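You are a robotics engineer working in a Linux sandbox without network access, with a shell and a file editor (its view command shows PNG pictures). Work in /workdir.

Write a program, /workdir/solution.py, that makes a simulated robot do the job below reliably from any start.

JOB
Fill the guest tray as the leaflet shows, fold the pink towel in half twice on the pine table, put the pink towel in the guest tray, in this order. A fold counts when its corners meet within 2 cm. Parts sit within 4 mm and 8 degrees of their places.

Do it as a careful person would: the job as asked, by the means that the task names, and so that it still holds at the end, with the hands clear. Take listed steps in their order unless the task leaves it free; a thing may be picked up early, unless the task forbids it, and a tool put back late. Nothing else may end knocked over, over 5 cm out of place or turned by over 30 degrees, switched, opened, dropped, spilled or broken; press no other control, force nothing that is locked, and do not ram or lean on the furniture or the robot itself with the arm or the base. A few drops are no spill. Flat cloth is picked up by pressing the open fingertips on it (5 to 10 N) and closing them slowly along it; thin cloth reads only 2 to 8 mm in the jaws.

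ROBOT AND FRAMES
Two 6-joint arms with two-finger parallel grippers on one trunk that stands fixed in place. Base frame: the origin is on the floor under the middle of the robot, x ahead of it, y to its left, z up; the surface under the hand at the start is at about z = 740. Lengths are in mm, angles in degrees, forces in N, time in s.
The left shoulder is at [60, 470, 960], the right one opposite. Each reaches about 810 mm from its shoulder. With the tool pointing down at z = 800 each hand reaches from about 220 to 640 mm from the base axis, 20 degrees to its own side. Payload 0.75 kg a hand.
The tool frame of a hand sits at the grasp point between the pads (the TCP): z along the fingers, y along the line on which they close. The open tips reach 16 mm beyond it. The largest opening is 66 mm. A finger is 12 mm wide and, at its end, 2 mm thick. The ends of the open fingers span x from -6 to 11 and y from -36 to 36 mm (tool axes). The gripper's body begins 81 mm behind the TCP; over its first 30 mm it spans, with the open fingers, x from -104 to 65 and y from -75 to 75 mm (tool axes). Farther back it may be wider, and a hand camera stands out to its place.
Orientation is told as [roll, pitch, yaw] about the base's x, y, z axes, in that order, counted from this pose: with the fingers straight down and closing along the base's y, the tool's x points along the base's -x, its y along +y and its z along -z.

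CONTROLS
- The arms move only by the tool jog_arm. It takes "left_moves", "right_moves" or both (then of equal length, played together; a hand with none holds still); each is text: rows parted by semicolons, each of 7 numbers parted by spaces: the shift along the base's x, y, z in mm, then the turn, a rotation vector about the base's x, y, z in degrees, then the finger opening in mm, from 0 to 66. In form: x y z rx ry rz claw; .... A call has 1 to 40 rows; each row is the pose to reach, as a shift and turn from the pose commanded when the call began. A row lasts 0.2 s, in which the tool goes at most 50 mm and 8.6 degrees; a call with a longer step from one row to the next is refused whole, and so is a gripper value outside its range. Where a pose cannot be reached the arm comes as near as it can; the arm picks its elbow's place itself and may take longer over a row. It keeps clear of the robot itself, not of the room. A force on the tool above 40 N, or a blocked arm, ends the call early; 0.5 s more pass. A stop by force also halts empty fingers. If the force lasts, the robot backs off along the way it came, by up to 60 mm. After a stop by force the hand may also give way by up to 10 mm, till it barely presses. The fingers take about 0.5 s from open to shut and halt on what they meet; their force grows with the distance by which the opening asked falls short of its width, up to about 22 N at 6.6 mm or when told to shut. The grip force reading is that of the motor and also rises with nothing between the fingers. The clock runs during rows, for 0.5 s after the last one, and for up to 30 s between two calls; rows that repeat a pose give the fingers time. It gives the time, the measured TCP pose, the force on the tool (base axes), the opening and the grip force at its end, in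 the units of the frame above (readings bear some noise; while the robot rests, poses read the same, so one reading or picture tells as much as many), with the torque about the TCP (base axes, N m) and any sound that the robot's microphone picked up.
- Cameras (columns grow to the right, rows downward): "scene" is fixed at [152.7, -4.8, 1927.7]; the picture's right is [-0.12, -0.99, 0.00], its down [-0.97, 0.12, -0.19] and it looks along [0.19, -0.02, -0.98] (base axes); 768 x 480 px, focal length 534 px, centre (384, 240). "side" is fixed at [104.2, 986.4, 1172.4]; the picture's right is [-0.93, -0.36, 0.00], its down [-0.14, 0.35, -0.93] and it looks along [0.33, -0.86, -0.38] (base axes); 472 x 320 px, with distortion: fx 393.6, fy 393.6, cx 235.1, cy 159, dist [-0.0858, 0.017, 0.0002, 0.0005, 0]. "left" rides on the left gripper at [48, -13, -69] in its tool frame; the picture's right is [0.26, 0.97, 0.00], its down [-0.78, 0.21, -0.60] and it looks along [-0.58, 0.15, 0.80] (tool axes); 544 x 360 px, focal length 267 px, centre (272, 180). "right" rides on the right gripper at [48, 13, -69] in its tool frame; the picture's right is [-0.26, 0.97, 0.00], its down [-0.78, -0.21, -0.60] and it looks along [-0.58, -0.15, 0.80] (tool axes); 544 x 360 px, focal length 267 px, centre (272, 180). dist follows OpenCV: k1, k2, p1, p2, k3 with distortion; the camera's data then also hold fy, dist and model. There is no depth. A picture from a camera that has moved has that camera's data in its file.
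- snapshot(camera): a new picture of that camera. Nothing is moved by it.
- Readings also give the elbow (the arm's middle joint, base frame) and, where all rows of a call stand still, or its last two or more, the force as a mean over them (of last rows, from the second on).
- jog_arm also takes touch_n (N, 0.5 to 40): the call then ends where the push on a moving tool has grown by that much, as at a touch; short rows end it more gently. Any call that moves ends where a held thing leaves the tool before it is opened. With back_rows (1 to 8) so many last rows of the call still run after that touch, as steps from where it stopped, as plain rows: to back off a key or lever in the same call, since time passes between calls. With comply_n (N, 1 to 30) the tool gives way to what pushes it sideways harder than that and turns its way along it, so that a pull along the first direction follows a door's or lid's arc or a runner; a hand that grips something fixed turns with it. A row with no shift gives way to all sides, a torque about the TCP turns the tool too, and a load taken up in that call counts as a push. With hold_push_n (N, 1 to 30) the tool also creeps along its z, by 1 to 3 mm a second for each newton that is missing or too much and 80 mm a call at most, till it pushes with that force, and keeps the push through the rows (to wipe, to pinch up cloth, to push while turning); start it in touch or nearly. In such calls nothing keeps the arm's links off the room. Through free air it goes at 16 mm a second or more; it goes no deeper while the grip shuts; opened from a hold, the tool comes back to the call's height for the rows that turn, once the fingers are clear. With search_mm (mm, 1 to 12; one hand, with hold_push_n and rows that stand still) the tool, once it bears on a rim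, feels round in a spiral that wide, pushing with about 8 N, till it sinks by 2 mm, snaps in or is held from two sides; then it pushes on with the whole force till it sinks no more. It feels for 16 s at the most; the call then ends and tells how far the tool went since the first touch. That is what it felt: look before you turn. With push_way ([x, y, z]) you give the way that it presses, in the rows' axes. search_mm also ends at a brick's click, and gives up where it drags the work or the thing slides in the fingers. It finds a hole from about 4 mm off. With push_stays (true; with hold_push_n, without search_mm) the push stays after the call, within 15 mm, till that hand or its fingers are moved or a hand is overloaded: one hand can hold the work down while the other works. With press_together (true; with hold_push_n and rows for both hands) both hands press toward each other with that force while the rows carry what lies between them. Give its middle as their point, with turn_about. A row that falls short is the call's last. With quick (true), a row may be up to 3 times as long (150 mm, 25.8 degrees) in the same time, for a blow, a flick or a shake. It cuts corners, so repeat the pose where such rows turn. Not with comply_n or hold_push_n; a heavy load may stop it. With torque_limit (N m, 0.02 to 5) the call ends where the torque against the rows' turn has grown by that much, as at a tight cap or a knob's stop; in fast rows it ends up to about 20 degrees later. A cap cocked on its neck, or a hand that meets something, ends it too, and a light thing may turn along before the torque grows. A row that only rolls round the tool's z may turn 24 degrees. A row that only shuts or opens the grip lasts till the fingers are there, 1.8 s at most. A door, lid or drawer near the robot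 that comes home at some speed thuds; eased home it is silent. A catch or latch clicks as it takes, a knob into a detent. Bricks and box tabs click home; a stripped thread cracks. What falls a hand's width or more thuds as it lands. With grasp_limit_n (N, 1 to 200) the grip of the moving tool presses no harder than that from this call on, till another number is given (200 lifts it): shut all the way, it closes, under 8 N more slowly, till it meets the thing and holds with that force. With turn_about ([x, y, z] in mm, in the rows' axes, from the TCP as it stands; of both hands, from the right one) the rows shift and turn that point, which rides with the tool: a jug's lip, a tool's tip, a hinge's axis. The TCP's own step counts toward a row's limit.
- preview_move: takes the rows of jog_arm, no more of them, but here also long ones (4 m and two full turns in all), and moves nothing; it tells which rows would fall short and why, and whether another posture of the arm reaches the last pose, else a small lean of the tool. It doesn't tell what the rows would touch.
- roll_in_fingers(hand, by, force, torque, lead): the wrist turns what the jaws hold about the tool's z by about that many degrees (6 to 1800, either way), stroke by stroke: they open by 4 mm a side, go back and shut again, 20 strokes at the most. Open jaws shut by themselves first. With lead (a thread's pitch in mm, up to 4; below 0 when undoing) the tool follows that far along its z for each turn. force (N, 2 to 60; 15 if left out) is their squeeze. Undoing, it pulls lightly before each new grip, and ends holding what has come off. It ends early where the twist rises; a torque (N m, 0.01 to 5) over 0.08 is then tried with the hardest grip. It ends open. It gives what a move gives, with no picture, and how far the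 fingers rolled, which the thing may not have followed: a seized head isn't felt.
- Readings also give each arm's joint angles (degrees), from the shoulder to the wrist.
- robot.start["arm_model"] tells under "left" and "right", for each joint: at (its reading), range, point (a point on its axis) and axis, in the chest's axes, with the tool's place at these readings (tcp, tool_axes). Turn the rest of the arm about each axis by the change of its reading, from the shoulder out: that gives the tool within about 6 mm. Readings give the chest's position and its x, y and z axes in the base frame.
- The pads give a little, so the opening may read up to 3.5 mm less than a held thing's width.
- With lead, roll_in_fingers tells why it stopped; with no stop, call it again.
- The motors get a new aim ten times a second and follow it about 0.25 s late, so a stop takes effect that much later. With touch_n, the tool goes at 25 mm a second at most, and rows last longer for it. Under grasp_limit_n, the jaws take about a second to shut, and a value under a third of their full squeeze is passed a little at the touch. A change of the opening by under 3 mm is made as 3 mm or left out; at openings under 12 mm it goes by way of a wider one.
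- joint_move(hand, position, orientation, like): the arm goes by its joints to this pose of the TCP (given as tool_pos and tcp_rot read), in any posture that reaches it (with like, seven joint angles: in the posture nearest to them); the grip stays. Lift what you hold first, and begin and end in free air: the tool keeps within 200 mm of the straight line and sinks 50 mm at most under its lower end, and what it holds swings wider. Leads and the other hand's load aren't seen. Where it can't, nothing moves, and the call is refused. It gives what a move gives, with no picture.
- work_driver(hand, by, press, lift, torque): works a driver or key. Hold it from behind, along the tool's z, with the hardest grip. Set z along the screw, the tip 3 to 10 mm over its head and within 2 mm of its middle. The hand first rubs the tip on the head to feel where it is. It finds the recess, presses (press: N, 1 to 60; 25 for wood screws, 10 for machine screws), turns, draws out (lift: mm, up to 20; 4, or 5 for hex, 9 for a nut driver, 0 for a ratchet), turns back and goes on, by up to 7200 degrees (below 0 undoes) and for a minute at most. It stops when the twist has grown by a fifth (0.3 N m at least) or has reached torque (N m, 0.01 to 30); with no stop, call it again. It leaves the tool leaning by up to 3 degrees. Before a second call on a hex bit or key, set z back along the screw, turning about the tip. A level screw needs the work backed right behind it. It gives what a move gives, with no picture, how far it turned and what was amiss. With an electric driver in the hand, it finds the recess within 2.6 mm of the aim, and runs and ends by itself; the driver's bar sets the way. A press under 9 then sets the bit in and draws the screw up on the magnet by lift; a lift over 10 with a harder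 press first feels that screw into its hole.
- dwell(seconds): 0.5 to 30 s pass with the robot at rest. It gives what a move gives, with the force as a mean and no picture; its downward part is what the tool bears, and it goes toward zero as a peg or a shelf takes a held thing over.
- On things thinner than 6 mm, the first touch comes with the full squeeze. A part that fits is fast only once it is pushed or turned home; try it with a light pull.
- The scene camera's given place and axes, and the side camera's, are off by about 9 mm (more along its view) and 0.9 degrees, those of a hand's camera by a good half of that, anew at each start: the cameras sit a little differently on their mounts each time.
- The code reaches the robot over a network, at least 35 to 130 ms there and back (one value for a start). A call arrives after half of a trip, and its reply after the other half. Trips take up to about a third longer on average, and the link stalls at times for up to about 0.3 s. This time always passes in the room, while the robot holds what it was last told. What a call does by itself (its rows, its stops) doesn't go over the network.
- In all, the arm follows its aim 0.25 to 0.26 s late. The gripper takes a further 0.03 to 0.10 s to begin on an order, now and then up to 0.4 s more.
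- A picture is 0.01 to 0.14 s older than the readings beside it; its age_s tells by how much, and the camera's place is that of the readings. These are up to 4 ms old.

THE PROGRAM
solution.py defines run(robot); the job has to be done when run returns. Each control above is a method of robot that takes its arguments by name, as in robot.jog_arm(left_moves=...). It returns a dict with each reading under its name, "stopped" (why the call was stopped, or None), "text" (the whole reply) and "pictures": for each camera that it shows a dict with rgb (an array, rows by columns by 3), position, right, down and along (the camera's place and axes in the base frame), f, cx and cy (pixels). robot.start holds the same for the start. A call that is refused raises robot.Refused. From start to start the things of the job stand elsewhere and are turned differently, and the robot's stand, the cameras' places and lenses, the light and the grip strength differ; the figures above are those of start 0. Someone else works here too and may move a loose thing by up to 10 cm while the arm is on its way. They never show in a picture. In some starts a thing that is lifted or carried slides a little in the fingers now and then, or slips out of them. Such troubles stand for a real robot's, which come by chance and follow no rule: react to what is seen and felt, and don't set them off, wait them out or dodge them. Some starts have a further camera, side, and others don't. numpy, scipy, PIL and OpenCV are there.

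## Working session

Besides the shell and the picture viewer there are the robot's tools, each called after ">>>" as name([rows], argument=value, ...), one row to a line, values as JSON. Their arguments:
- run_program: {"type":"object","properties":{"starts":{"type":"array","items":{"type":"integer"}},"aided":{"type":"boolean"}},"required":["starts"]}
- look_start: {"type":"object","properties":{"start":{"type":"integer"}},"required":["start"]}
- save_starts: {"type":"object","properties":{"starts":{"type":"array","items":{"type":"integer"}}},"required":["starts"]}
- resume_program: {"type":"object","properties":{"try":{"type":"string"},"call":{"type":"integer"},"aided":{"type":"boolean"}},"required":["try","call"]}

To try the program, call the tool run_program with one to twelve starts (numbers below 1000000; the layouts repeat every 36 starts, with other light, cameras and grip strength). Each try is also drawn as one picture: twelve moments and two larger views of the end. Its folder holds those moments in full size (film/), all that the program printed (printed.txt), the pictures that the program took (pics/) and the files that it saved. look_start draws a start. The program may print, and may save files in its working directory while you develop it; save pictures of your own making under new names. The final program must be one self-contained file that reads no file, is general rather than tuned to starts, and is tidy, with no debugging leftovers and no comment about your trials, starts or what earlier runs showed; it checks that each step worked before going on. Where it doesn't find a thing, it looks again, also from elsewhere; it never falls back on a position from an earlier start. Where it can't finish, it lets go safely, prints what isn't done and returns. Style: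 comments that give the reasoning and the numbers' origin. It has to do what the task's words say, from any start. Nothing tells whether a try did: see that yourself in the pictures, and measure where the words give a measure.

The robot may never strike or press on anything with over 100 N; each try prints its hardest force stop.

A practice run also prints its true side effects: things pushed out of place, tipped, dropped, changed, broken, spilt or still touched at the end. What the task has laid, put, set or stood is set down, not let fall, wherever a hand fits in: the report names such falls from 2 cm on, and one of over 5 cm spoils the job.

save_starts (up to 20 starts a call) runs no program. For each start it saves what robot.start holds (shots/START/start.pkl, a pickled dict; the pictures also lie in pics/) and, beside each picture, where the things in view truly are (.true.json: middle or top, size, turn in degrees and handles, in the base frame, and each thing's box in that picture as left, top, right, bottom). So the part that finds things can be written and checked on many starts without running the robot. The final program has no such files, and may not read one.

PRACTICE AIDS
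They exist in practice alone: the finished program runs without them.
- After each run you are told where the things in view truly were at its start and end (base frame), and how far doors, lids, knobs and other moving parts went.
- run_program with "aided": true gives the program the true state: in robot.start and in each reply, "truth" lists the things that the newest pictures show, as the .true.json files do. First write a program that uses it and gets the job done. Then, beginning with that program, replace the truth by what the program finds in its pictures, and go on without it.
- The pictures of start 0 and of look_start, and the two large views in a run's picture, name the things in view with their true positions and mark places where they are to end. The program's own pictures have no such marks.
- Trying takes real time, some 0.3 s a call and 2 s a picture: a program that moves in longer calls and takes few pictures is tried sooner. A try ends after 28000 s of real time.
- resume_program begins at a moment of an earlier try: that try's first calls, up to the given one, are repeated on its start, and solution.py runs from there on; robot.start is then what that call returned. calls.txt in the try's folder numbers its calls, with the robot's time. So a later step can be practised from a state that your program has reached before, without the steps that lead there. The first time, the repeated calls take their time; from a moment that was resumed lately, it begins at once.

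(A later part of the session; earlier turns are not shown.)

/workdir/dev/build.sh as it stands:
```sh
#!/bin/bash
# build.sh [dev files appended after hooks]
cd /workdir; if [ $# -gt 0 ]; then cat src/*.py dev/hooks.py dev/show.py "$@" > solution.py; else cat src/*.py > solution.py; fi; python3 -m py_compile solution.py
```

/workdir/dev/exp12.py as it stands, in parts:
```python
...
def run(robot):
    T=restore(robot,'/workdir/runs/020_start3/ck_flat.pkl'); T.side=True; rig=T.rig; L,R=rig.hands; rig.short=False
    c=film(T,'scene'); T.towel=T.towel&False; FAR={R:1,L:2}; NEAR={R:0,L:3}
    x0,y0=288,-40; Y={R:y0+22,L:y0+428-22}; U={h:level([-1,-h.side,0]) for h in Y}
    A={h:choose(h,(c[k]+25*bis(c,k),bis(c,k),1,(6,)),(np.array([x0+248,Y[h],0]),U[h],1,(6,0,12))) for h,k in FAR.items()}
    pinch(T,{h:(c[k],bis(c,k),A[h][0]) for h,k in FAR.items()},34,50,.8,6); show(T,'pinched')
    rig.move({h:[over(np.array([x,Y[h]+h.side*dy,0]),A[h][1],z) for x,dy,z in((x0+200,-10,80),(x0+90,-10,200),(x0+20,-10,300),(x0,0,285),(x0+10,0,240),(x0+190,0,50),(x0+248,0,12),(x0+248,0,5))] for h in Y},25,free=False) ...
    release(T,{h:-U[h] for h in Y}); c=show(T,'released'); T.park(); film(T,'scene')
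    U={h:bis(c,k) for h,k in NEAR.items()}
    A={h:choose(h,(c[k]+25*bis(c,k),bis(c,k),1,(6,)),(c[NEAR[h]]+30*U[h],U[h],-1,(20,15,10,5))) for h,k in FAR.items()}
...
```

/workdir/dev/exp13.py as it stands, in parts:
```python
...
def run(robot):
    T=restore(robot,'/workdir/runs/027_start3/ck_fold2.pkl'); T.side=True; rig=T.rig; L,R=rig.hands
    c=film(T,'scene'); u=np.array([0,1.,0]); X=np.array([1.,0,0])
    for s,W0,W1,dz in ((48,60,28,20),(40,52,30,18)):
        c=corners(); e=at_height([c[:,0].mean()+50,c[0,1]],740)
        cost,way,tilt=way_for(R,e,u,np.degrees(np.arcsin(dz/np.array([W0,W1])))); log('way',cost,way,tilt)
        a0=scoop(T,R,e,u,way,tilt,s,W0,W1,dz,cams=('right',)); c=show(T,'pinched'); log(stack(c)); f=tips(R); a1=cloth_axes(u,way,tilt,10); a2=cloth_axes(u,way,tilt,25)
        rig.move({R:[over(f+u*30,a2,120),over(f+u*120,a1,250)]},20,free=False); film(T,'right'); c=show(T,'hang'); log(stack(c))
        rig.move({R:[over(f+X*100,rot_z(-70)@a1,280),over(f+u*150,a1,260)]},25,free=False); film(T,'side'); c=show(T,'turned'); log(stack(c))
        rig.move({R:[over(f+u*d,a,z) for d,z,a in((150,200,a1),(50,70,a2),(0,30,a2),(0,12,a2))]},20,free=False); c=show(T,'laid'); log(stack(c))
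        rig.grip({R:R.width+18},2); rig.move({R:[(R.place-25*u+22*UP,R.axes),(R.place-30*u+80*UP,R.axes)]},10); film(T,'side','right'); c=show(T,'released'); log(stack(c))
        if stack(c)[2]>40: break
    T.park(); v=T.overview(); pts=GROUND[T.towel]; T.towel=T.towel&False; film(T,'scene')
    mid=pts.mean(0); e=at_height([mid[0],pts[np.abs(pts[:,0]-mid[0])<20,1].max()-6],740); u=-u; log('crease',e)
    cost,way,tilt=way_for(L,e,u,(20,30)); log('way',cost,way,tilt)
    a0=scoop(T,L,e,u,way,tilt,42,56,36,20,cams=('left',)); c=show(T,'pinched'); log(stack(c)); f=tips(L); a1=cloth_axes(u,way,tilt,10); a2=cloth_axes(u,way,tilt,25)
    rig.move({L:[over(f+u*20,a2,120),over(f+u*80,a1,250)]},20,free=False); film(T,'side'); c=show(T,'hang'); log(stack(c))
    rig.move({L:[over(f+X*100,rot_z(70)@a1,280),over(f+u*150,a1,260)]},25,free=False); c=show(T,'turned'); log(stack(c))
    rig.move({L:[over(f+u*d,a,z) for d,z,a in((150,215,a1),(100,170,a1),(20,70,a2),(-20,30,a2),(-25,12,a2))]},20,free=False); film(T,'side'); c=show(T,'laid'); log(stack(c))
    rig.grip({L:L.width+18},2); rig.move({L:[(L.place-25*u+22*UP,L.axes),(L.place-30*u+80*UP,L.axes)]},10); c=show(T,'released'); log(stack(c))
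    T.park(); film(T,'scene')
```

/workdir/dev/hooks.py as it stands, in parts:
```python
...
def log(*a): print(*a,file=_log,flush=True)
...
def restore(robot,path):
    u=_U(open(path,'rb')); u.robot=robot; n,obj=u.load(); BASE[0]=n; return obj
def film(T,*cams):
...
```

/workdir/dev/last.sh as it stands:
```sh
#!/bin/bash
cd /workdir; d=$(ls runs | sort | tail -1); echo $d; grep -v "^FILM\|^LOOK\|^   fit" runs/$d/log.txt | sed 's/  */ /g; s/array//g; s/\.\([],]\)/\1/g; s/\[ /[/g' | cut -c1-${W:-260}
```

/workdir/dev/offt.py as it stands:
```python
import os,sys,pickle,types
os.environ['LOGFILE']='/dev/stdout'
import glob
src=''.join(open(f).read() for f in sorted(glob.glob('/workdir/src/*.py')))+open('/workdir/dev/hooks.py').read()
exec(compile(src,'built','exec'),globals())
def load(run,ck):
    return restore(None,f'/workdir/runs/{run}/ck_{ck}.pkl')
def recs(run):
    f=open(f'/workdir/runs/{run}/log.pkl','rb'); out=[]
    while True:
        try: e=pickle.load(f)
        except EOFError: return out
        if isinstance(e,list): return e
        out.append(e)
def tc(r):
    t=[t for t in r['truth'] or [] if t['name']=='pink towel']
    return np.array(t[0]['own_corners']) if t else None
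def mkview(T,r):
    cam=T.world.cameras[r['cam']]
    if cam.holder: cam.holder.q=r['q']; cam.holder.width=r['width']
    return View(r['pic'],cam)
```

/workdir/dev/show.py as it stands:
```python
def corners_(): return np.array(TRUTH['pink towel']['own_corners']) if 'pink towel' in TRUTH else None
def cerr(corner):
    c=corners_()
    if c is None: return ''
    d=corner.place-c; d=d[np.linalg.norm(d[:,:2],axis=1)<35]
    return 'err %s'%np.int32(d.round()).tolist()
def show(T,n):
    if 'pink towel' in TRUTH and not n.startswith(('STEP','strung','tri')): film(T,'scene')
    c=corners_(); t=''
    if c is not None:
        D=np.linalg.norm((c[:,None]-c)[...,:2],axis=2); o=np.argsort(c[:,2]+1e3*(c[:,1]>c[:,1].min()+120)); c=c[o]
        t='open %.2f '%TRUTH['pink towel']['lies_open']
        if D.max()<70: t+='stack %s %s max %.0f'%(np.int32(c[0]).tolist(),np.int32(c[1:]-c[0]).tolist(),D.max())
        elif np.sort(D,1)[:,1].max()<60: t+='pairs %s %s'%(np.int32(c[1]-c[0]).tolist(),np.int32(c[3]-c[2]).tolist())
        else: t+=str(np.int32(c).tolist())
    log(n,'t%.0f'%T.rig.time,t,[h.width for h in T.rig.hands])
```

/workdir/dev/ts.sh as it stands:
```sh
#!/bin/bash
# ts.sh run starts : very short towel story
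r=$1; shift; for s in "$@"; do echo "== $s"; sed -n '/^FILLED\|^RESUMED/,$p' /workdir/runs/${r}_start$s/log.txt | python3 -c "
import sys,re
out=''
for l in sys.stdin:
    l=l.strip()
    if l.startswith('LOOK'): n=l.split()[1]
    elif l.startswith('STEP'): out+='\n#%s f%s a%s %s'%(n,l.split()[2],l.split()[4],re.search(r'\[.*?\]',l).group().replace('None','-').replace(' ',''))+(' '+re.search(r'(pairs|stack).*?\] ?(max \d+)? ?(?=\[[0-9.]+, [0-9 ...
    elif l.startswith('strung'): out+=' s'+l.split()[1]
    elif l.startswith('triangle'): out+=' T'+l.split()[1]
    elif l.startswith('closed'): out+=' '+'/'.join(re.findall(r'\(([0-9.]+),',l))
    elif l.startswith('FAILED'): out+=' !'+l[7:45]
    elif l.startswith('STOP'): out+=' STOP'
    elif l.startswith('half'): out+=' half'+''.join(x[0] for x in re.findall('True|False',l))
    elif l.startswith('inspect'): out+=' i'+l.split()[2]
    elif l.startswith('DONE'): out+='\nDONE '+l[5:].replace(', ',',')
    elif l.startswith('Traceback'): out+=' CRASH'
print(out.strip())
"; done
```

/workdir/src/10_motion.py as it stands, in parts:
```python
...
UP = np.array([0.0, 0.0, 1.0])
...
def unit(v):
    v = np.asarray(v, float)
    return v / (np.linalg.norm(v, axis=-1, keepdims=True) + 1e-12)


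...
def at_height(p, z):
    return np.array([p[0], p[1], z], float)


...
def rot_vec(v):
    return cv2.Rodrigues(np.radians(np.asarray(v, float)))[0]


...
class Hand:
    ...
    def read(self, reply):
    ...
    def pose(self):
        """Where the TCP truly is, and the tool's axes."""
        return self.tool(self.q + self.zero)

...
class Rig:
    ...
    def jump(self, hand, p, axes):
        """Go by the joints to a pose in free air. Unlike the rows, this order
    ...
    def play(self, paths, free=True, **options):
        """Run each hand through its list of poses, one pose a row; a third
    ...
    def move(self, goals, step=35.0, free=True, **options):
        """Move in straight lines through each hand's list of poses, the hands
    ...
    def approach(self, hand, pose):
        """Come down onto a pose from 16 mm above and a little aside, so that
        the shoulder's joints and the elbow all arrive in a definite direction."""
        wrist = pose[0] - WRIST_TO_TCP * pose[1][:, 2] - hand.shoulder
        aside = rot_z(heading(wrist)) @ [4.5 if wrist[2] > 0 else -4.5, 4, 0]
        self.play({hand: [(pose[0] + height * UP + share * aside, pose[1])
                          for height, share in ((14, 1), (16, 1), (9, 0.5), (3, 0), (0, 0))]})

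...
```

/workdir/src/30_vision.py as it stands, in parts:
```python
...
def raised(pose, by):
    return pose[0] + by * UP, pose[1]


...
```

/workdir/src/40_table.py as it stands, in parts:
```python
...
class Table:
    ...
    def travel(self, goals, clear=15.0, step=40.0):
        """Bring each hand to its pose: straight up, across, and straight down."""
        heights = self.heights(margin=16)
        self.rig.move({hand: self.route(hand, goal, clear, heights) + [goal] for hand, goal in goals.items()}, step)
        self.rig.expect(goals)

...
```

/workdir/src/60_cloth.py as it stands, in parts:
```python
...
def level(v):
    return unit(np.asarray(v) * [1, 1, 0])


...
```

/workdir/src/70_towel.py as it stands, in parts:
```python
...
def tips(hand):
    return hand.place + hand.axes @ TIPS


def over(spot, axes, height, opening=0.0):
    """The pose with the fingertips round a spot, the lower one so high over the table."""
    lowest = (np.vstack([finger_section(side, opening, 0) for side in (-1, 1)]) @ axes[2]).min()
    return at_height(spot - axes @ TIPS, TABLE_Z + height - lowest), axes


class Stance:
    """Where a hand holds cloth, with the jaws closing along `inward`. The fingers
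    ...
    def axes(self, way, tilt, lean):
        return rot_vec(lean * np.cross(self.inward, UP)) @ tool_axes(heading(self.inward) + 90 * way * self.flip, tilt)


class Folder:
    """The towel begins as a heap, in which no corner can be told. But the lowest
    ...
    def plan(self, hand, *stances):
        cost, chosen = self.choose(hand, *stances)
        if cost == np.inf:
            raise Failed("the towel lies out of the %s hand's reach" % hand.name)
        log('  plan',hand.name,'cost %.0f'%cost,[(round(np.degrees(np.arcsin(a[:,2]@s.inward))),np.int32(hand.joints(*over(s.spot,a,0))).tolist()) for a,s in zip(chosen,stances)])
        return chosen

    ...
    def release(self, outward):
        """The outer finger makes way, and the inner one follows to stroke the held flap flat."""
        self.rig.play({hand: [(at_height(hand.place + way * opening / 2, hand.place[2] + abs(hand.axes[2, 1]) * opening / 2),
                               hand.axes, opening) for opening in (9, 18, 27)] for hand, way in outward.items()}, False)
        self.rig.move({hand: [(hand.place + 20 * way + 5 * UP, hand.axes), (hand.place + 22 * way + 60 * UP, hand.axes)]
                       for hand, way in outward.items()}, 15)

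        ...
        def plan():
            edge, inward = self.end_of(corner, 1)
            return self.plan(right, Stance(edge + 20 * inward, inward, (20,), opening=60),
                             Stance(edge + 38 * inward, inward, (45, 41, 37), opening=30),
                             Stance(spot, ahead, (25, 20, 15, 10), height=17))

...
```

>>> run_program(starts=[14,15,16,17,18,19,20,21,22,23], aided=true)

```text
start 14: the program ran to its end; ended at 966 s after 572 calls; force stops 0; side effects: none; picture: runs/030_start14/film.png
truly, at the start (base frame, mm): soap dish middle [336.0, 212.0, 750.0], turned 73.0 degrees; guest soap middle [424.0, 420.0, 752.0], turned -76.0 degrees; tumbler middle [401.0, 309.0, 784.0], turned -52.0 degrees; guest lotion middle [695.0, 355.0, 780.0], turned 141.0 degrees; guest shampoo middle [540.0, 217.0, 780.0], turned 171.0 degrees; pink towel middle [411.0, 11.0, 759.0], its own corners [[298.0, -9.0, 743.0], [397.0, -64.0, 745.0], [550.0, -92.0, 743.0], [314.0, -15.0, 772.0]], 28% lying open; pine table top [565.0, -50.0, 740.0], turned -90.0 degrees; guest tray top [395.0, -288.0, 745.0], turned -90.0 degrees; guest tray middle [395.0, -335.0, 752.0], turned -90.0 degrees
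truly, at the end (base frame, mm): soap dish middle [316.0, -430.0, 755.0], turned -91.0 degrees; guest soap middle [315.0, -432.0, 761.0], turned 90.0 degrees; tumbler middle [484.0, -431.0, 789.0], turned 169.0 degrees; guest lotion middle [406.0, -411.0, 784.0], turned 107.0 degrees; guest shampoo middle [406.0, -453.0, 784.0], turned 95.0 degrees; pink towel middle [468.0, 241.0, 752.0], its own corners [[326.0, 442.0, 761.0], [566.0, 402.0, 743.0], [514.0, -4.0, 771.0], [473.0, 185.0, 743.0]], 46% lying open; pine table top [565.0, -50.0, 740.0], turned -90.0 degrees; guest tray top [395.0, -288.0, 745.0], turned -90.0 degrees; guest tray middle [395.0, -335.0, 752.0], turned -90.0 degrees

start 15: the program ran to its end; ended at 841 s after 538 calls; force stops 2, the hardest at 55 N; side effects: none; picture: runs/030_start15/film.png
truly, at the start (base frame, mm): soap dish middle [492.0, 400.0, 750.0], turned 144.0 degrees; guest soap middle [415.0, 508.0, 752.0], turned 102.0 degrees; tumbler middle [285.0, 174.0, 784.0], turned -10.0 degrees; guest lotion middle [485.0, 220.0, 780.0], turned -130.0 degrees; guest shampoo middle [527.0, 158.0, 780.0], turned 143.0 degrees; pink towel middle [477.0, 41.0, 760.0], its own corners [[370.0, 13.0, 743.0], [460.0, -31.0, 743.0], [628.0, -46.0, 743.0], [382.0, 26.0, 790.0]], 28% lying open; pine table top [565.0, -50.0, 740.0], turned -90.0 degrees; guest tray top [395.0, -288.0, 745.0], turned -90.0 degrees; guest tray middle [395.0, -335.0, 752.0], turned -90.0 degrees
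truly, at the end (base frame, mm): soap dish middle [317.0, -431.0, 755.0], turned -90.0 degrees; guest soap middle [317.0, -432.0, 761.0], turned -90.0 degrees; tumbler middle [485.0, -430.0, 789.0], turned -100.0 degrees; guest lotion middle [407.0, -409.0, 784.0], turned -113.0 degrees; guest shampoo middle [407.0, -453.0, 784.0], turned 9.0 degrees; pink towel middle [416.0, 242.0, 750.0], its own corners [[395.0, 495.0, 743.0], [288.0, 254.0, 757.0], [486.0, -7.0, 744.0], [368.0, 205.0, 743.0]], 50% lying open; pine table top [565.0, -50.0, 740.0], turned -90.0 degrees; guest tray top [395.0, -288.0, 745.0], turned -90.0 degrees; guest tray middle [395.0, -335.0, 752.0], turned -90.0 degrees

start 16: the program ran to its end; ended at 327 s after 267 calls; force stops 0; side effects: none; picture: runs/030_start16/film.png
truly, at the start (base frame, mm): soap dish middle [450.0, 246.0, 750.0], turned 81.0 degrees; guest soap middle [443.0, 440.0, 752.0], turned -76.0 degrees; tumbler middle [328.0, 343.0, 784.0], turned -67.0 degrees; guest lotion middle [715.0, 222.0, 780.0], turned -6.0 degrees; guest shampoo middle [572.0, 399.0, 780.0], turned 103.0 degrees; pink towel middle [471.0, -66.0, 760.0], its own corners [[388.0, -143.0, 743.0], [484.0, -139.0, 748.0], [639.0, -117.0, 744.0], [406.0, -121.0, 805.0]], 28% lying open; pine table top [615.0, -100.0, 740.0], turned -90.0 degrees; guest tray top [445.0, -338.0, 745.0], turned -90.0 degrees
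truly, at the end (base frame, mm): soap dish middle [368.0, -481.0, 755.0], turned 90.0 degrees; guest soap middle [366.0, -482.0, 761.0], turned -90.0 degrees; tumbler middle [535.0, -481.0, 789.0], turned -156.0 degrees; guest lotion middle [715.0, 222.0, 780.0], turned -6.0 degrees; guest shampoo middle [308.0, 35.0, 780.0], turned 45.0 degrees; pink towel middle [471.0, -66.0, 760.0], its own corners [[388.0, -143.0, 743.0], [484.0, -139.0, 748.0], [639.0, -117.0, 744.0], [406.0, -121.0, 805.0]], 28% lying open; pine table top [615.0, -100.0, 740.0], turned -90.0 degrees; guest tray top [445.0, -338.0, 745.0], turned -90.0 degrees; guest tray middle [445.0, -385.0, 752.0], turned -90.0 degrees
FAILED the guest shampoo is not in its place: no way was found to take it to the tray

start 17: the program ran to its end; ended at 890 s after 527 calls; force stops 0; side effects: none; picture: runs/030_start17/film.png
truly, at the start (base frame, mm): soap dish middle [345.0, 375.0, 750.0], turned -123.0 degrees; guest soap middle [619.0, 364.0, 752.0], turned 56.0 degrees; tumbler middle [459.0, 219.0, 784.0], turned 71.0 degrees; guest lotion middle [510.0, 147.0, 780.0], turned -8.0 degrees; guest shampoo middle [476.0, 393.0, 780.0], turned -126.0 degrees; pink towel middle [467.0, -37.0, 761.0], its own corners [[353.0, -37.0, 743.0], [431.0, -99.0, 743.0], [594.0, -144.0, 743.0], [367.0, -37.0, 792.0]], 28% lying open; pine table top [615.0, -100.0, 740.0], turned -90.0 degrees; guest tray top [445.0, -338.0, 745.0], turned -90.0 degrees; guest tray middle [445.0, -385.0, 752.0], turned -90.0 degrees
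truly, at the end (base frame, mm): soap dish middle [367.0, -480.0, 755.0], turned -89.0 degrees; guest soap middle [367.0, -480.0, 761.0], turned 90.0 degrees; tumbler middle [534.0, -482.0, 789.0], turned -62.0 degrees; guest lotion middle [459.0, -460.0, 784.0], turned -162.0 degrees; guest shampoo middle [458.0, -502.0, 784.0], turned 120.0 degrees; pink towel middle [435.0, 177.0, 746.0], its own corners [[539.0, 407.0, 744.0], [267.0, 358.0, 743.0], [387.0, -61.0, 744.0], [542.0, -24.0, 743.0]], 83% lying open; pine table top [615.0, -100.0, 740.0], turned -90.0 degrees; guest tray top [445.0, -338.0, 745.0], turned -90.0 degrees; guest tray middle [445.0, -385.0, 752.0], turned -90.0 degrees

start 18: the program ran to its end; ended at 989 s after 548 calls; force stops 0; side effects: none; picture: runs/030_start18/film.png
truly, at the start (base frame, mm): soap dish middle [311.0, 167.0, 750.0], turned -15.0 degrees; guest soap middle [626.0, 316.0, 752.0], turned -58.0 degrees; tumbler middle [659.0, 110.0, 784.0], turned -102.0 degrees; guest lotion middle [305.0, 403.0, 780.0], turned 170.0 degrees; guest shampoo middle [552.0, 147.0, 780.0], turned 138.0 degrees; pink towel middle [446.0, -38.0, 761.0], its own corners [[349.0, -105.0, 743.0], [446.0, -114.0, 749.0], [595.0, -112.0, 744.0], [360.0, -87.0, 775.0]], 28% lying open; pine table top [615.0, -100.0, 740.0], turned -90.0 degrees; guest tray top [445.0, -338.0, 745.0], turned -90.0 degrees; guest tray middle [445.0, -385.0, 752.0], turned -90.0 degrees
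truly, at the end (base frame, mm): soap dish middle [367.0, -482.0, 755.0], turned -90.0 degrees; guest soap middle [366.0, -480.0, 761.0], turned 89.0 degrees; tumbler middle [534.0, -480.0, 789.0], turned -99.0 degrees; guest lotion middle [458.0, -461.0, 784.0], turned -4.0 degrees; guest shampoo middle [459.0, -503.0, 784.0], turned 55.0 degrees; pink towel middle [466.0, 226.0, 753.0], its own corners [[542.0, 419.0, 756.0], [289.0, 355.0, 770.0], [392.0, 205.0, 744.0], [496.0, 6.0, 786.0]], 46% lying open; pine table top [615.0, -100.0, 740.0], turned -90.0 degrees; guest tray top [445.0, -338.0, 745.0], turned -90.0 degrees; guest tray middle [445.0, -385.0, 752.0], turned -90.0 degrees

start 19: the program ran to its end; ended at 1031 s after 637 calls; force stops 2, the hardest at 40 N; side effects: none; picture: runs/030_start19/film.png
truly, at the start (base frame, mm): soap dish middle [745.0, 307.0, 750.0], turned 26.0 degrees; guest soap middle [507.0, 456.0, 752.0], turned -106.0 degrees; tumbler middle [296.0, 244.0, 784.0], turned 37.0 degrees; guest lotion middle [680.0, 153.0, 780.0], turned 63.0 degrees; guest shampoo middle [328.0, 381.0, 780.0], turned -128.0 degrees; pink towel middle [371.0, 58.0, 759.0], its own corners [[262.0, 54.0, 743.0], [348.0, -17.0, 743.0], [503.0, -65.0, 743.0], [282.0, 63.0, 801.0]], 27% lying open; pine table top [565.0, 0.0, 740.0], turned -90.0 degrees; guest tray top [395.0, -238.0, 745.0], turned -90.0 degrees; guest tray middle [395.0, -285.0, 752.0], turned -90.0 degrees
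truly, at the end (base frame, mm): soap dish middle [317.0, -381.0, 755.0], turned -90.0 degrees; guest soap middle [317.0, -381.0, 761.0], turned 90.0 degrees; tumbler middle [484.0, -381.0, 789.0], turned -44.0 degrees; guest lotion middle [407.0, -360.0, 784.0], turned 64.0 degrees; guest shampoo middle [407.0, -401.0, 784.0], turned 102.0 degrees; pink towel middle [418.0, 156.0, 752.0], its own corners [[426.0, 213.0, 743.0], [447.0, 369.0, 748.0], [478.0, -19.0, 743.0], [295.0, -51.0, 743.0]], 56% lying open; pine table top [565.0, 0.0, 740.0], turned -90.0 degrees; guest tray top [395.0, -238.0, 745.0], turned -90.0 degrees

start 20: the program ran to its end; ended at 888 s after 505 calls; force stops 0; side effects: none; picture: runs/030_start20/film.png
truly, at the start (base frame, mm): soap dish middle [540.0, 261.0, 750.0], turned -103.0 degrees; guest soap middle [346.0, 387.0, 752.0], turned -87.0 degrees; tumbler middle [612.0, 397.0, 784.0], turned 82.0 degrees; guest lotion middle [711.0, 291.0, 780.0], turned -129.0 degrees; guest shampoo middle [528.0, 412.0, 780.0], turned 126.0 degrees; pink towel middle [426.0, 56.0, 761.0], its own corners [[324.0, 9.0, 743.0], [413.0, -20.0, 752.0], [558.0, -41.0, 746.0], [343.0, 44.0, 798.0]], 27% lying open; pine table top [615.0, 0.0, 740.0], turned -90.0 degrees; guest tray top [445.0, -238.0, 745.0], turned -90.0 degrees; guest tray middle [445.0, -285.0, 752.0], turned -90.0 degrees
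truly, at the end (base frame, mm): soap dish middle [368.0, -381.0, 755.0], turned 90.0 degrees; guest soap middle [369.0, -383.0, 761.0], turned 91.0 degrees; tumbler middle [535.0, -379.0, 789.0], turned -29.0 degrees; guest lotion middle [458.0, -358.0, 784.0], turned -165.0 degrees; guest shampoo middle [457.0, -403.0, 784.0], turned -18.0 degrees; pink towel middle [347.0, 193.0, 751.0], its own corners [[269.0, -42.0, 743.0], [499.0, 103.0, 745.0], [302.0, 448.0, 761.0], [451.0, 223.0, 743.0]], 50% lying open; pine table top [615.0, 0.0, 740.0], turned -90.0 degrees; guest tray top [445.0, -238.0, 745.0], turned -90.0 degrees

start 21: the program ran to its end; ended at 862 s after 518 calls; force stops 0; side effects: none; picture: runs/030_start21/film.png
truly, at the start (base frame, mm): soap dish middle [350.0, 466.0, 750.0], turned -83.0 degrees; guest soap middle [431.0, 350.0, 752.0], turned -145.0 degrees; tumbler middle [520.0, 409.0, 784.0], turned -155.0 degrees; guest lotion middle [415.0, 225.0, 780.0], turned -10.0 degrees; guest shampoo middle [340.0, 360.0, 780.0], turned -107.0 degrees; pink towel middle [472.0, 78.0, 761.0], its own corners [[380.0, 19.0, 743.0], [486.0, 4.0, 746.0], [633.0, 31.0, 743.0], [409.0, 29.0, 813.0]], 27% lying open; pine table top [565.0, -50.0, 740.0], turned -90.0 degrees; guest tray top [395.0, -288.0, 745.0], turned -90.0 degrees
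truly, at the end (base frame, mm): soap dish middle [317.0, -431.0, 755.0], turned 90.0 degrees; guest soap middle [317.0, -431.0, 761.0], turned -93.0 degrees; tumbler middle [484.0, -430.0, 789.0], turned 89.0 degrees; guest lotion middle [409.0, -407.0, 784.0], turned 20.0 degrees; guest shampoo middle [407.0, -451.0, 784.0], turned 151.0 degrees; pink towel middle [456.0, 210.0, 753.0], its own corners [[547.0, 81.0, 743.0], [505.0, 7.0, 773.0], [539.0, 406.0, 744.0], [277.0, 332.0, 749.0]], 52% lying open; pine table top [565.0, -50.0, 740.0], turned -90.0 degrees; guest tray top [396.0, -287.0, 745.0], turned -90.0 degrees; guest tray middle [395.0, -334.0, 752.0], turned -90.0 degrees

start 22: the program ran to its end; ended at 853 s after 494 calls; force stops 0; side effects: none; picture: runs/030_start22/film.png
truly, at the start (base frame, mm): soap dish middle [304.0, 416.0, 750.0], turned -41.0 degrees; guest soap middle [324.0, 250.0, 752.0], turned -60.0 degrees; tumbler middle [420.0, 472.0, 784.0], turned -129.0 degrees; guest lotion middle [311.0, 327.0, 780.0], turned -70.0 degrees; guest shampoo middle [432.0, 225.0, 780.0], turned 76.0 degrees; pink towel middle [437.0, 64.0, 760.0], its own corners [[319.0, 70.0, 743.0], [405.0, 3.0, 743.0], [567.0, -51.0, 743.0], [340.0, 53.0, 789.0]], 28% lying open; pine table top [565.0, -50.0, 740.0], turned -90.0 degrees; guest tray top [395.0, -288.0, 745.0], turned -90.0 degrees; guest tray middle [395.0, -335.0, 752.0], turned -90.0 degrees
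truly, at the end (base frame, mm): soap dish middle [319.0, -429.0, 755.0], turned 90.0 degrees; guest soap middle [320.0, -429.0, 761.0], turned -90.0 degrees; tumbler middle [486.0, -428.0, 789.0], turned 93.0 degrees; guest lotion middle [409.0, -407.0, 784.0], turned -88.0 degrees; guest shampoo middle [407.0, -450.0, 784.0], turned 52.0 degrees; pink towel middle [472.0, 203.0, 747.0], its own corners [[550.0, 452.0, 749.0], [317.0, 324.0, 743.0], [534.0, -42.0, 760.0], [421.0, 90.0, 743.0]], 58% lying open; pine table top [565.0, -50.0, 740.0], turned -90.0 degrees; guest tray top [396.0, -285.0, 745.0], turned -90.0 degrees; guest tray middle [396.0, -332.0, 752.0], turned -90.0 degrees

start 23: the program ran to its end; ended at 1020 s after 586 calls; force stops 0; side effects: none; picture: runs/030_start23/film.png
truly, at the start (base frame, mm): soap dish middle [579.0, 269.0, 750.0], turned -113.0 degrees; guest soap middle [311.0, 419.0, 752.0], turned 126.0 degrees; tumbler middle [539.0, 467.0, 784.0], turned -140.0 degrees; guest lotion middle [658.0, 394.0, 780.0], turned 90.0 degrees; guest shampoo middle [347.0, 227.0, 780.0], turned 53.0 degrees; pink towel middle [412.0, 131.0, 762.0], its own corners [[297.0, 119.0, 743.0], [399.0, 57.0, 743.0], [558.0, 42.0, 743.0], [327.0, 121.0, 800.0]], 26% lying open; pine table top [565.0, 0.0, 740.0], turned -90.0 degrees; guest tray top [395.0, -238.0, 745.0], turned -90.0 degrees; guest tray middle [395.0, -285.0, 752.0], turned -90.0 degrees; leaflet middle [723.0, -212.0, 873.0], turned -93.0 degrees
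truly, at the end (base frame, mm): soap dish middle [317.0, -381.0, 755.0], turned 90.0 degrees; guest soap middle [316.0, -383.0, 761.0], turned -90.0 degrees; tumbler middle [484.0, -383.0, 789.0], turned 80.0 degrees; guest lotion middle [408.0, -360.0, 784.0], turned 26.0 degrees; guest shampoo middle [406.0, -402.0, 784.0], turned -43.0 degrees; pink towel middle [426.0, 213.0, 748.0], its own corners [[372.0, 6.0, 743.0], [553.0, 6.0, 752.0], [551.0, 416.0, 746.0], [338.0, 421.0, 743.0]], 78% lying open; pine table top [565.0, 0.0, 740.0], turned -90.0 degrees; guest tray top [395.0, -238.0, 745.0], turned -90.0 degrees
```

```bash
cd /workdir; sed -i "s/    elif l.startswith('STOP')/    elif l.startswith('variant'): out+=' v'+l.split()[1]\n    elif l.startswith('TRIAL'): out+='t'\n    elif l.startswith('STOP')/" dev/ts.sh; dev/ts.sh 030 14 15 17 18 19 20 21 22 23 | cut -c1-150; grep -h TRIAL runs/030_start*/log.txt | sort | cut -c7- | sed 's/, /,/g'
```

```text
== 14
#98 f0 a0.28 [-,-,-,8] 4.4 s325 3.2 s485 3.6 T372 2.8 vC
#105 f0 a0.48 [-,8,5,-] 3.2 s436 4.8 s411 2.4 s490 2.8 T475 !the towel has not opened
#111 f0 a0.46 [-,-,-,-] 4.0 s473 8.0 T393 3.2 vB
#117 f0 a0.94 [-,2,3,2] 2.4 s483 2.8 T378 2.8 vB
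#123 f0 a0.44 [-,-,6,-] 8.0 s457 2.8 T368 3.6 vB
#129 f0 a0.45 [9,-,-,-]
== 15
#86 f0 a0.28 [9,-,-,-] 4.3 s272 6.5 s269 4.3 s340 2.6 s491 5.3 T402 2.6 vC
#95 f0 a0.98 [3,6,2,1] 2.9/3.4tt 3.8/3.6tt STOPt 3.6/4.3tt 3.6/4.3tt 2.9/0.0t 2.4/5.8tt 2.6/4.1tt 2.6/3.6tt !the towel lies out of the right hand's
#96 f0 a0.74 [8,6,3,-] 3.8 s384 3.1 s435 2.6 s488 STOP !stopped in row 7 (right hand): the for
#100 f0 a0.52 [-,-,-,-]
== 17
#84 f0 a0.28 [-,-,8,6] 7.5 s260 8.4 s304 3.7 s486 3.7 T380 2.9 vC
#92 f0 a0.99 [4,7,5,-] 3.1 s449 7.9 T401 2.9 vC
#98 f0 a0.78 [4,3,-,3] 2.6 s491 3.1 T381 2.6 vA
#104 f0 a0.49 [-,-,-,-] 2.9 s490 3.3 T402 3.3 vB
#110 f0 a0.99 [4,-,5,-] 23.1 s305 2.6 s450 7.5 T364 2.6 vB
#117 f0 a0.85 [5,-,5,4]
== 18
#87 f0 a0.28 [-,5,-,-] 7.5 s345 3.1 s463 7.1 T384 3.1 vB
#94 f0 a0.63 [-,-,-,10] 8.8 s382 4.4 s473 2.7 T387 3.1 vB
#101 f0 a0.53 [-,-,4,-] 3.1 s453 7.8 T346 !the towel has not opened
#105 f0 a0.62 [10,-,-,-] 4.1 s464 4.1 T369 2.7 vC
#111 f0 a0.41 [-,-,5,-] 6.1 s397 2.7 s367 2.7 s457 3.4 T354 2.7 vB
#119 f0 a0.47 [-,-,-,4]
== 19
#104 f0 a0.27 [9,6,-,9] 4.6 s364 2.8 s496 3.0 T366 3.1 vB
#111 f0 a0.46 [-,-,-,-] 3.1 s402 4.3 s384 3.8 s382 3.1 s435 8.9 !no two opposite corners of the towel w
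#116 f0 a0.51 [-,6,12,-] 8.8 s263 2.5 s467 6.4 T397 2.9 vC
#123 f0 a0.89 [2,6,8,2] STOPt 0.0/3.8t STOPt 3.6/4.3tt 3.7/6.1tt 3.1/6.0tt 3.1/1.5t 4.6/4.5tt 3.5/3.8tt 3.3/6.2tt
#124 f0 a0.57 [7,3,-,-]
== 20
#83 f0 a0.27 [-,6,-,7] 5.0 s354 2.9 s467 3.2 T380 2.6 vB
#90 f0 a0.63 [-,-,3,6] 2.9 s484 3.0 T406 3.4 vB
#96 f0 a0.93 [-,4,2,3] 3.0 s465 3.8 T381 2.9 vA
#102 f0 a0.51 [-,-,-,-] 2.7 s489 3.0 T407 3.4 vB
#108 f0 a0.47 [-,-,3,1] 7.7 s327 2.7 s477 2.6 T284 !the towel has not opened
#113 f0 a0.50 [-,-,-,-]
== 21
#88 f0 a0.27 [-,7,-,-] 4.4 s339 3.5 s441 2.0 s479 7.5 T350 3.1 vC
#96 f0 a0.47 [-,-,-,-] 5.5 s370 9.0 s407 3.5 s447 6.6 s388 4.6 !no two opposite corners of the towel w
#101 f0 a0.75 [4,3,-,-] 3.1 s392 4.0 s470 4.4 T322 !the towel has not opened
#106 f0 a0.63 [6,-,-,11] 3.3 s485 3.3 T367 2.6 vC
#112 f0 a0.52 [-,-,-,5]
== 22
#83 f0 a0.28 [-,-,-,-] 8.3 s340 2.6 s496 8.6 T321 !the towel has not opened
#88 f0 a0.64 [-,-,-,-] 4.5 s469 3.2 T377 3.2 vA
#94 f0 a0.55 [-,-,6,9] 2.9 s477 2.9 T399 4.2 vA
#100 f0 a0.46 [-,-,-,-] 5.0 s433 5.4 s404 11.5 s423 2.9 s478 6.7 T413 4.5 vA
#109 f0 a0.59 [-,-,-,-]
== 23
#90 f0 a0.26 [8,-,-,3] 6.3 s314 2.6 s487 3.1 T367 2.7 vA
#97 f0 a0.41 [-,-,-,-] 3.2 s437 8.7 s471 4.1 T375 4.6 vC
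#104 f0 a0.63 [4,9,-,-] 4.8 s355 2.7 s459 8.0 T425 8.3 vB
#111 f0 a0.60 [-,0,-,-] 2.7 s501 2.7 T381 3.2 vA
#117 f0 a0.54 [-,-,5,-] 2.9 s403 3.9 s425 3.2 s463 2.9 T387 2.7 vA
#125 f0 a0.79 [4,1,2,2]
A left z0 3 w 3.4 in [5,-7,15] [11,17,61] out -9 -9 6
A left z0 4 w 3.1 in [1,-6,-1] [1,-5,1] out 32 -13 3
A left z0 4 w 5.1 in [-6,2,7] [-6,3,8] out 2 2 3
A right z0 3 w 3.0 in [0,8,1] [0,7,-2] out 29 2 3
A right z0 6 w 2.6 in [4,2,-12] [3,2,-12] out 25 5 12
A right z0 8 w 2.6 in [4,-1,-5] [5,0,-6] out 33 11 12
B failed stopped in row 13 (left hand): the force on the tool passed its limit at 40 N (the readings are from after the stop); the commanded pose is now the measured one [9.4,9.7]
B left z0 3 w 3.7 in [5,11,9] [-8,27,65] out -10 9 3
B left z0 3 w 5.5 in [3,3,23] [-16,-4,72] out -14 17 7
B right z0 3 w 3.3 in [1,8,-4] [0,7,-2] out 32 4 3
B right z0 8 w 2.4 in [-2,0,-22] [-2,1,-22] out 38 5 9
C failed stopped in row 13 (left hand): the force on the tool passed its limit at 40 N (the readings are from after the stop); the commanded pose is now the measured one [8.5,8.5]
C left z0 4 w 4.3 in [6,28,15] [1,10,37] out 37 -3 3
C right z0 28 w 3.4 in [4,15,-1] [10,19,2] out 40 5 6
D failed stopped in row 11 (left hand): the force on the tool passed its limit at 55 N (the readings are from after the stop); the commanded pose is now the measured one [9.4,10.1]
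D left z0 3 w 4.5 in [4,2,21] [22,-3,74] out -18 -21 3
D right z0 4 w 4.5 in [0,8,-10] [0,8,-10] out 40 3 3
E left z0 3 w 4.1 in [11,1,5] [17,10,29] out -3 -31 4
E left z0 3 w 4.1 in [2,-1,22] [4,0,25] out -17 -2 3
E right z0 3 w 3.7 in [0,8,0] [0,8,-1] out 42 0 3
E right z0 6 w 3.1 in [3,2,-12] [3,2,-13] out 34 5 9
F left z0 12 w 3.9 in [1,10,10] [3,6,17] out 2 3 3
F left z0 3 w 3.6 in [0,-7,-4] [0,-6,-1] out 41 -8 3
F right z0 12 w 3.4 in [-10,2,-25] [-11,3,-26] out 39 9 8
F right z0 4 w 3.1 in [-3,23,3] [-12,23,10] out 62 4 3
G failed the left hand has lost the towel [0.0,2.9]
G left z0 7 w 4.1 in [6,-5,16] [8,10,61] out -17 -10 3
G right z0 9 w 2.6 in [5,-1,-16] [4,-1,-15] out 39 23 8
H failed the left hand has lost the towel [0.0,2.9]
H failed the right hand has lost the towel [3.7,0.0]
H left z0 3 w 6.0 in [5,0,19] [-7,-23,64] out 16 -16 3
H right z0 3 w 3.3 in [-3,8,1] [-4,8,0] out 26 9 3
```

```bash
cd /workdir; python3 dev/top.py 030 "triangle,STEP" 14:1- 17:1- 18:1-9 20:1-9 | tail -1
```

```text
36
```

View /workdir/view/a.png

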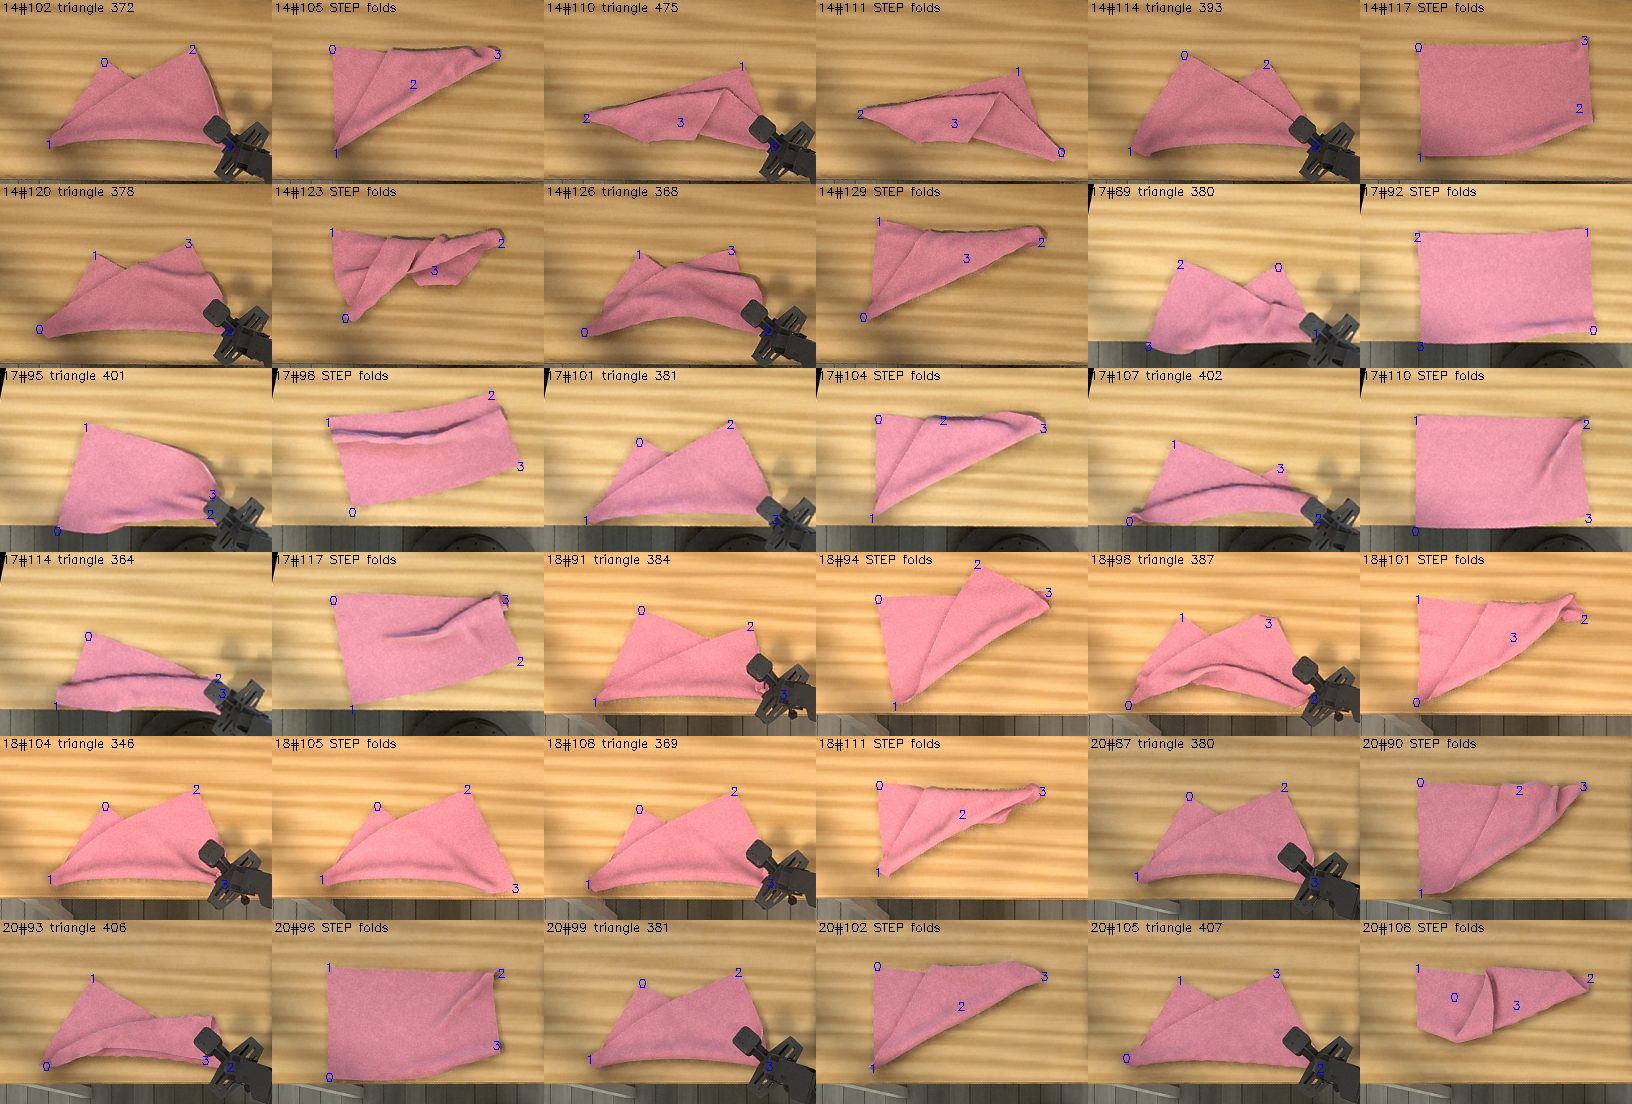

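```bash
cd /workdir
cat > dev/exp15.py <<'EOF'
def near_truth():
    c=corners_(); o=np.argsort(c[:,0])[:2]; o=o[np.argsort(c[o,1])]
    return [(k,level(unit(c[k-1]-c[k])+unit(c[(k+1)%4]-c[k]))) for k in o]
@guarded
def run(robot):
    T=restore(robot,'/workdir/runs/020_start3/ck_flat.pkl'); T.side=True; rig=T.rig; L,R=rig.hands; rig.short=False; F=Folder(T); log('RESUMED')
    film(T,'scene'); T.towel=T.towel&False; show(T,'STEP')
    for depth,W,lean in ((34,50,6),(34,50,2),(44,60,6),(44,60,2)):
        c=corners_(); N=dict(zip((R,L),near_truth())); S={}; A={}
        for h,(k,u) in N.items():
            e=at_height(c[k],740); a=F.plan(h,Stance(e+20*u,u,(6,10,14),opening=W))[0]; l0=np.degrees(np.arctan2(a[:,2]@u,abs(a[2,1])*0+np.sqrt(1-(a[:,2]@u)**2))); l0=np.degrees(np.arcsin(abs(a[2,1])))
            A[h]=lambda l,a=a,u=u,l0=l0: rot_vec((l-l0)*np.cross(u,UP))@a
            S[h]=(e,u,[(A[h](lean),w) for w in np.linspace(W,0,7)])
        rows={h:[(*over(e+u*(depth-abs(a[:,1]@u)*w/2),a,1,w),w) for a,w in st] for h,(e,u,st) in S.items()}
        T.travel({h:(*raised(p[0],45),p[0][2]) for h,p in rows.items()},20)
        for h,p in rows.items(): rig.approach(h,raised(p[0],3))
        def rep(n): log(n,[(h.name[0],h.width,'tips',np.int32(np.round([(tips(h)-S[h][0])@u,(tips(h)-S[h][0])@np.cross(UP,u),tips(h)[2]-740])).tolist(),'lean %.1f'%np.degrees(np.arcsin(abs(h.axes[2,1]))),'cor',np.int32(np.round([(corners_()[k]-S[h][0])@u,(corners_()[k]-S[h][0])@np.cross(UP,u),corners_()[k][2]-740])).tolist(),h.force.round().tolist()) for h,(k,u) in N.items()])
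        log('TRIAL',depth,W,lean,np.int32(c).tolist()); rep(' above')
        for part in ([0]*5,[1,2],[3],[4],[5],[6,6]):
            rig.play({h:[p[i] for i in part] for h,p in rows.items()},False,hold_push_n=6,push_way=[0,0,-1],push_stays=False); rep(' row%d'%part[-1])
            if part[-1] in (0,3,4,6) and depth==34: film(T,'left','right')
            for h in N: rig.jump(h,*h.pose()) if False else None
        for h in N: rig.jump(h,*raised(h.pose(),30))
        rig.move({h:[over(S[h][0]+u*(depth-4),A[h](20),70)] for h,(k,u) in N.items()},20,free=False); rep(' lifted')
        rig.move({h:[over(S[h][0]+u*(depth-12),A[h](20),z) for z in (22,12)] for h,(k,u) in N.items()},12,free=False)
        F.release({h:-u for h,(k,u) in N.items()}); rep(' released')
EOF
sed -i 's/,push_stays=False//' dev/exp15.py; dev/build.sh dev/exp15.py
```

```text
(no output)
```

>>> resume_program(try="020_start3", call=381, aided=true)

```text
start 3: the program ran to its end; ended at 537 s after 25 calls; force stops 0; side effects: guest towel is still touched; picture: runs/031_start3/film.png
truly, at the start (base frame, mm): soap dish middle [626.0, 257.0, 750.0], turned 169.0 degrees; guest soap middle [342.0, 129.0, 752.0], turned 140.0 degrees; tumbler middle [400.0, 285.0, 784.0], turned -171.0 degrees; guest lotion middle [578.0, 171.0, 780.0], turned 19.0 degrees; guest shampoo middle [442.0, 390.0, 780.0], turned 36.0 degrees; pink towel middle [508.0, -75.0, 761.0], its own corners [[404.0, -126.0, 743.0], [497.0, -150.0, 748.0], [650.0, -168.0, 743.0], [432.0, -102.0, 803.0]], 28% lying open; pine table top [615.0, -150.0, 740.0], turned -90.0 degrees; guest tray top [445.0, -388.0, 745.0], turned -90.0 degrees
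truly, at the end (base frame, mm): soap dish middle [369.0, -532.0, 755.0], turned 90.0 degrees; guest soap middle [369.0, -534.0, 761.0], turned 91.0 degrees; tumbler middle [536.0, -530.0, 789.0], turned 93.0 degrees; guest lotion middle [458.0, -510.0, 784.0], turned 30.0 degrees; guest shampoo middle [457.0, -552.0, 784.0], turned -59.0 degrees; pink towel middle [420.0, 105.0, 743.0], its own corners [[312.0, -123.0, 744.0], [580.0, -95.0, 743.0], [523.0, 336.0, 743.0], [263.0, 297.0, 767.0]], 100% lying open; pine table top [615.0, -150.0, 740.0], turned -90.0 degrees; guest tray top [445.0, -388.0, 745.0], turned -90.0 degrees; guest tray middle [445.0, -435.0, 752.0], turned -90.0 degrees
FAILED the right hand fell short of its aim
```

```bash
cd /workdir; dev/last.sh | grep -v plan | tr -d "'" | sed 's/, /,/g'
```

```text
031_start3
RESUMED
STEP t512 open 0.98 [[318,-119,743],[594,-100,743],[541,335,743],[272,293,750]] [40.4,40.0]
TRIAL 34 50 6 [[318,-119,743],[594,-100,743],[541,335,743],[272,293,750]]
 above [(r,50.0,tips,[9,-1,7],lean 6.1,cor,[0,0,3],[-4.0,-5.0,3.0]),(l,50.4,tips,[8,0,6],lean 5.7,cor,[0,0,10],[2.0,0.0,4.0])]
 row0 [(r,50.6,tips,[10,-1,6],lean 6.0,cor,[1,0,3],[-5.0,-9.0,7.0]),(l,50.5,tips,[6,-1,3],lean 5.4,cor,[-1,-1,10],[2.0,-2.0,-2.0])]
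 row2 [(r,34.1,tips,[17,0,6],lean 6.4,cor,[1,1,3],[-7.0,-12.0,12.0]),(l,33.2,tips,[22,1,8],lean 6.9,cor,[7,0,16],[-3.0,3.0,2.0])]
 row3 [(r,24.5,tips,[26,1,5],lean 6.5,cor,[13,2,3],[-4.0,-7.0,9.0]),(l,25.1,tips,[22,1,3],lean 6.0,cor,[11,4,17],[-3.0,3.0,3.0])]
 row4 [(r,17.2,tips,[28,2,5],lean 6.5,cor,[17,3,3],[-5.0,-8.0,12.0]),(l,15.0,tips,[28,-1,2],lean 6.3,cor,[19,10,19],[-4.0,4.0,8.0])]
 row5 [(r,8.6,tips,[31,2,6],lean 6.0,cor,[25,3,8],[-6.0,-10.0,14.0]),(l,5.6,tips,[32,-1,3],lean 6.7,cor,[28,10,21],[-3.0,1.0,8.0])]
 row6 [(r,2.5,tips,[34,2,6],lean 6.2,cor,[29,3,8],[-6.0,-8.0,12.0]),(l,2.9,tips,[33,-1,2],lean 5.9,cor,[30,10,21],[-6.0,3.0,12.0])]
 lifted [(r,2.4,tips,[29,0,69],lean 19.7,cor,[23,1,70],[6.0,6.0,-3.0]),(l,2.8,tips,[28,0,68],lean 19.6,cor,[21,11,85],[5.0,-3.0,-2.0])]
 released [(r,27.4,tips,[-9,-1,21],lean 20.2,cor,[-7,2,4],[4.0,6.0,-5.0]),(l,27.1,tips,[1,-2,27],lean 19.7,cor,[-10,-2,27],[4.0,-4.0,-4.0])]
FAILED the right hand fell short of its aim
```

```bash
cd /workdir; python3 - <<'EOF'
exec(open('/workdir/dev/offt.py').read())
D=recs('031_start3'); ims=[d['pic']['rgb'][40:300,120:440,::-1] for d in D[1:9]]
cv2.imwrite('view/a.png',cv2.resize(np.vstack([np.hstack(ims[0::2]),np.hstack(ims[1::2])]),None,fx=1.25,fy=1.25))
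EOF
```

```text
(no output)
```

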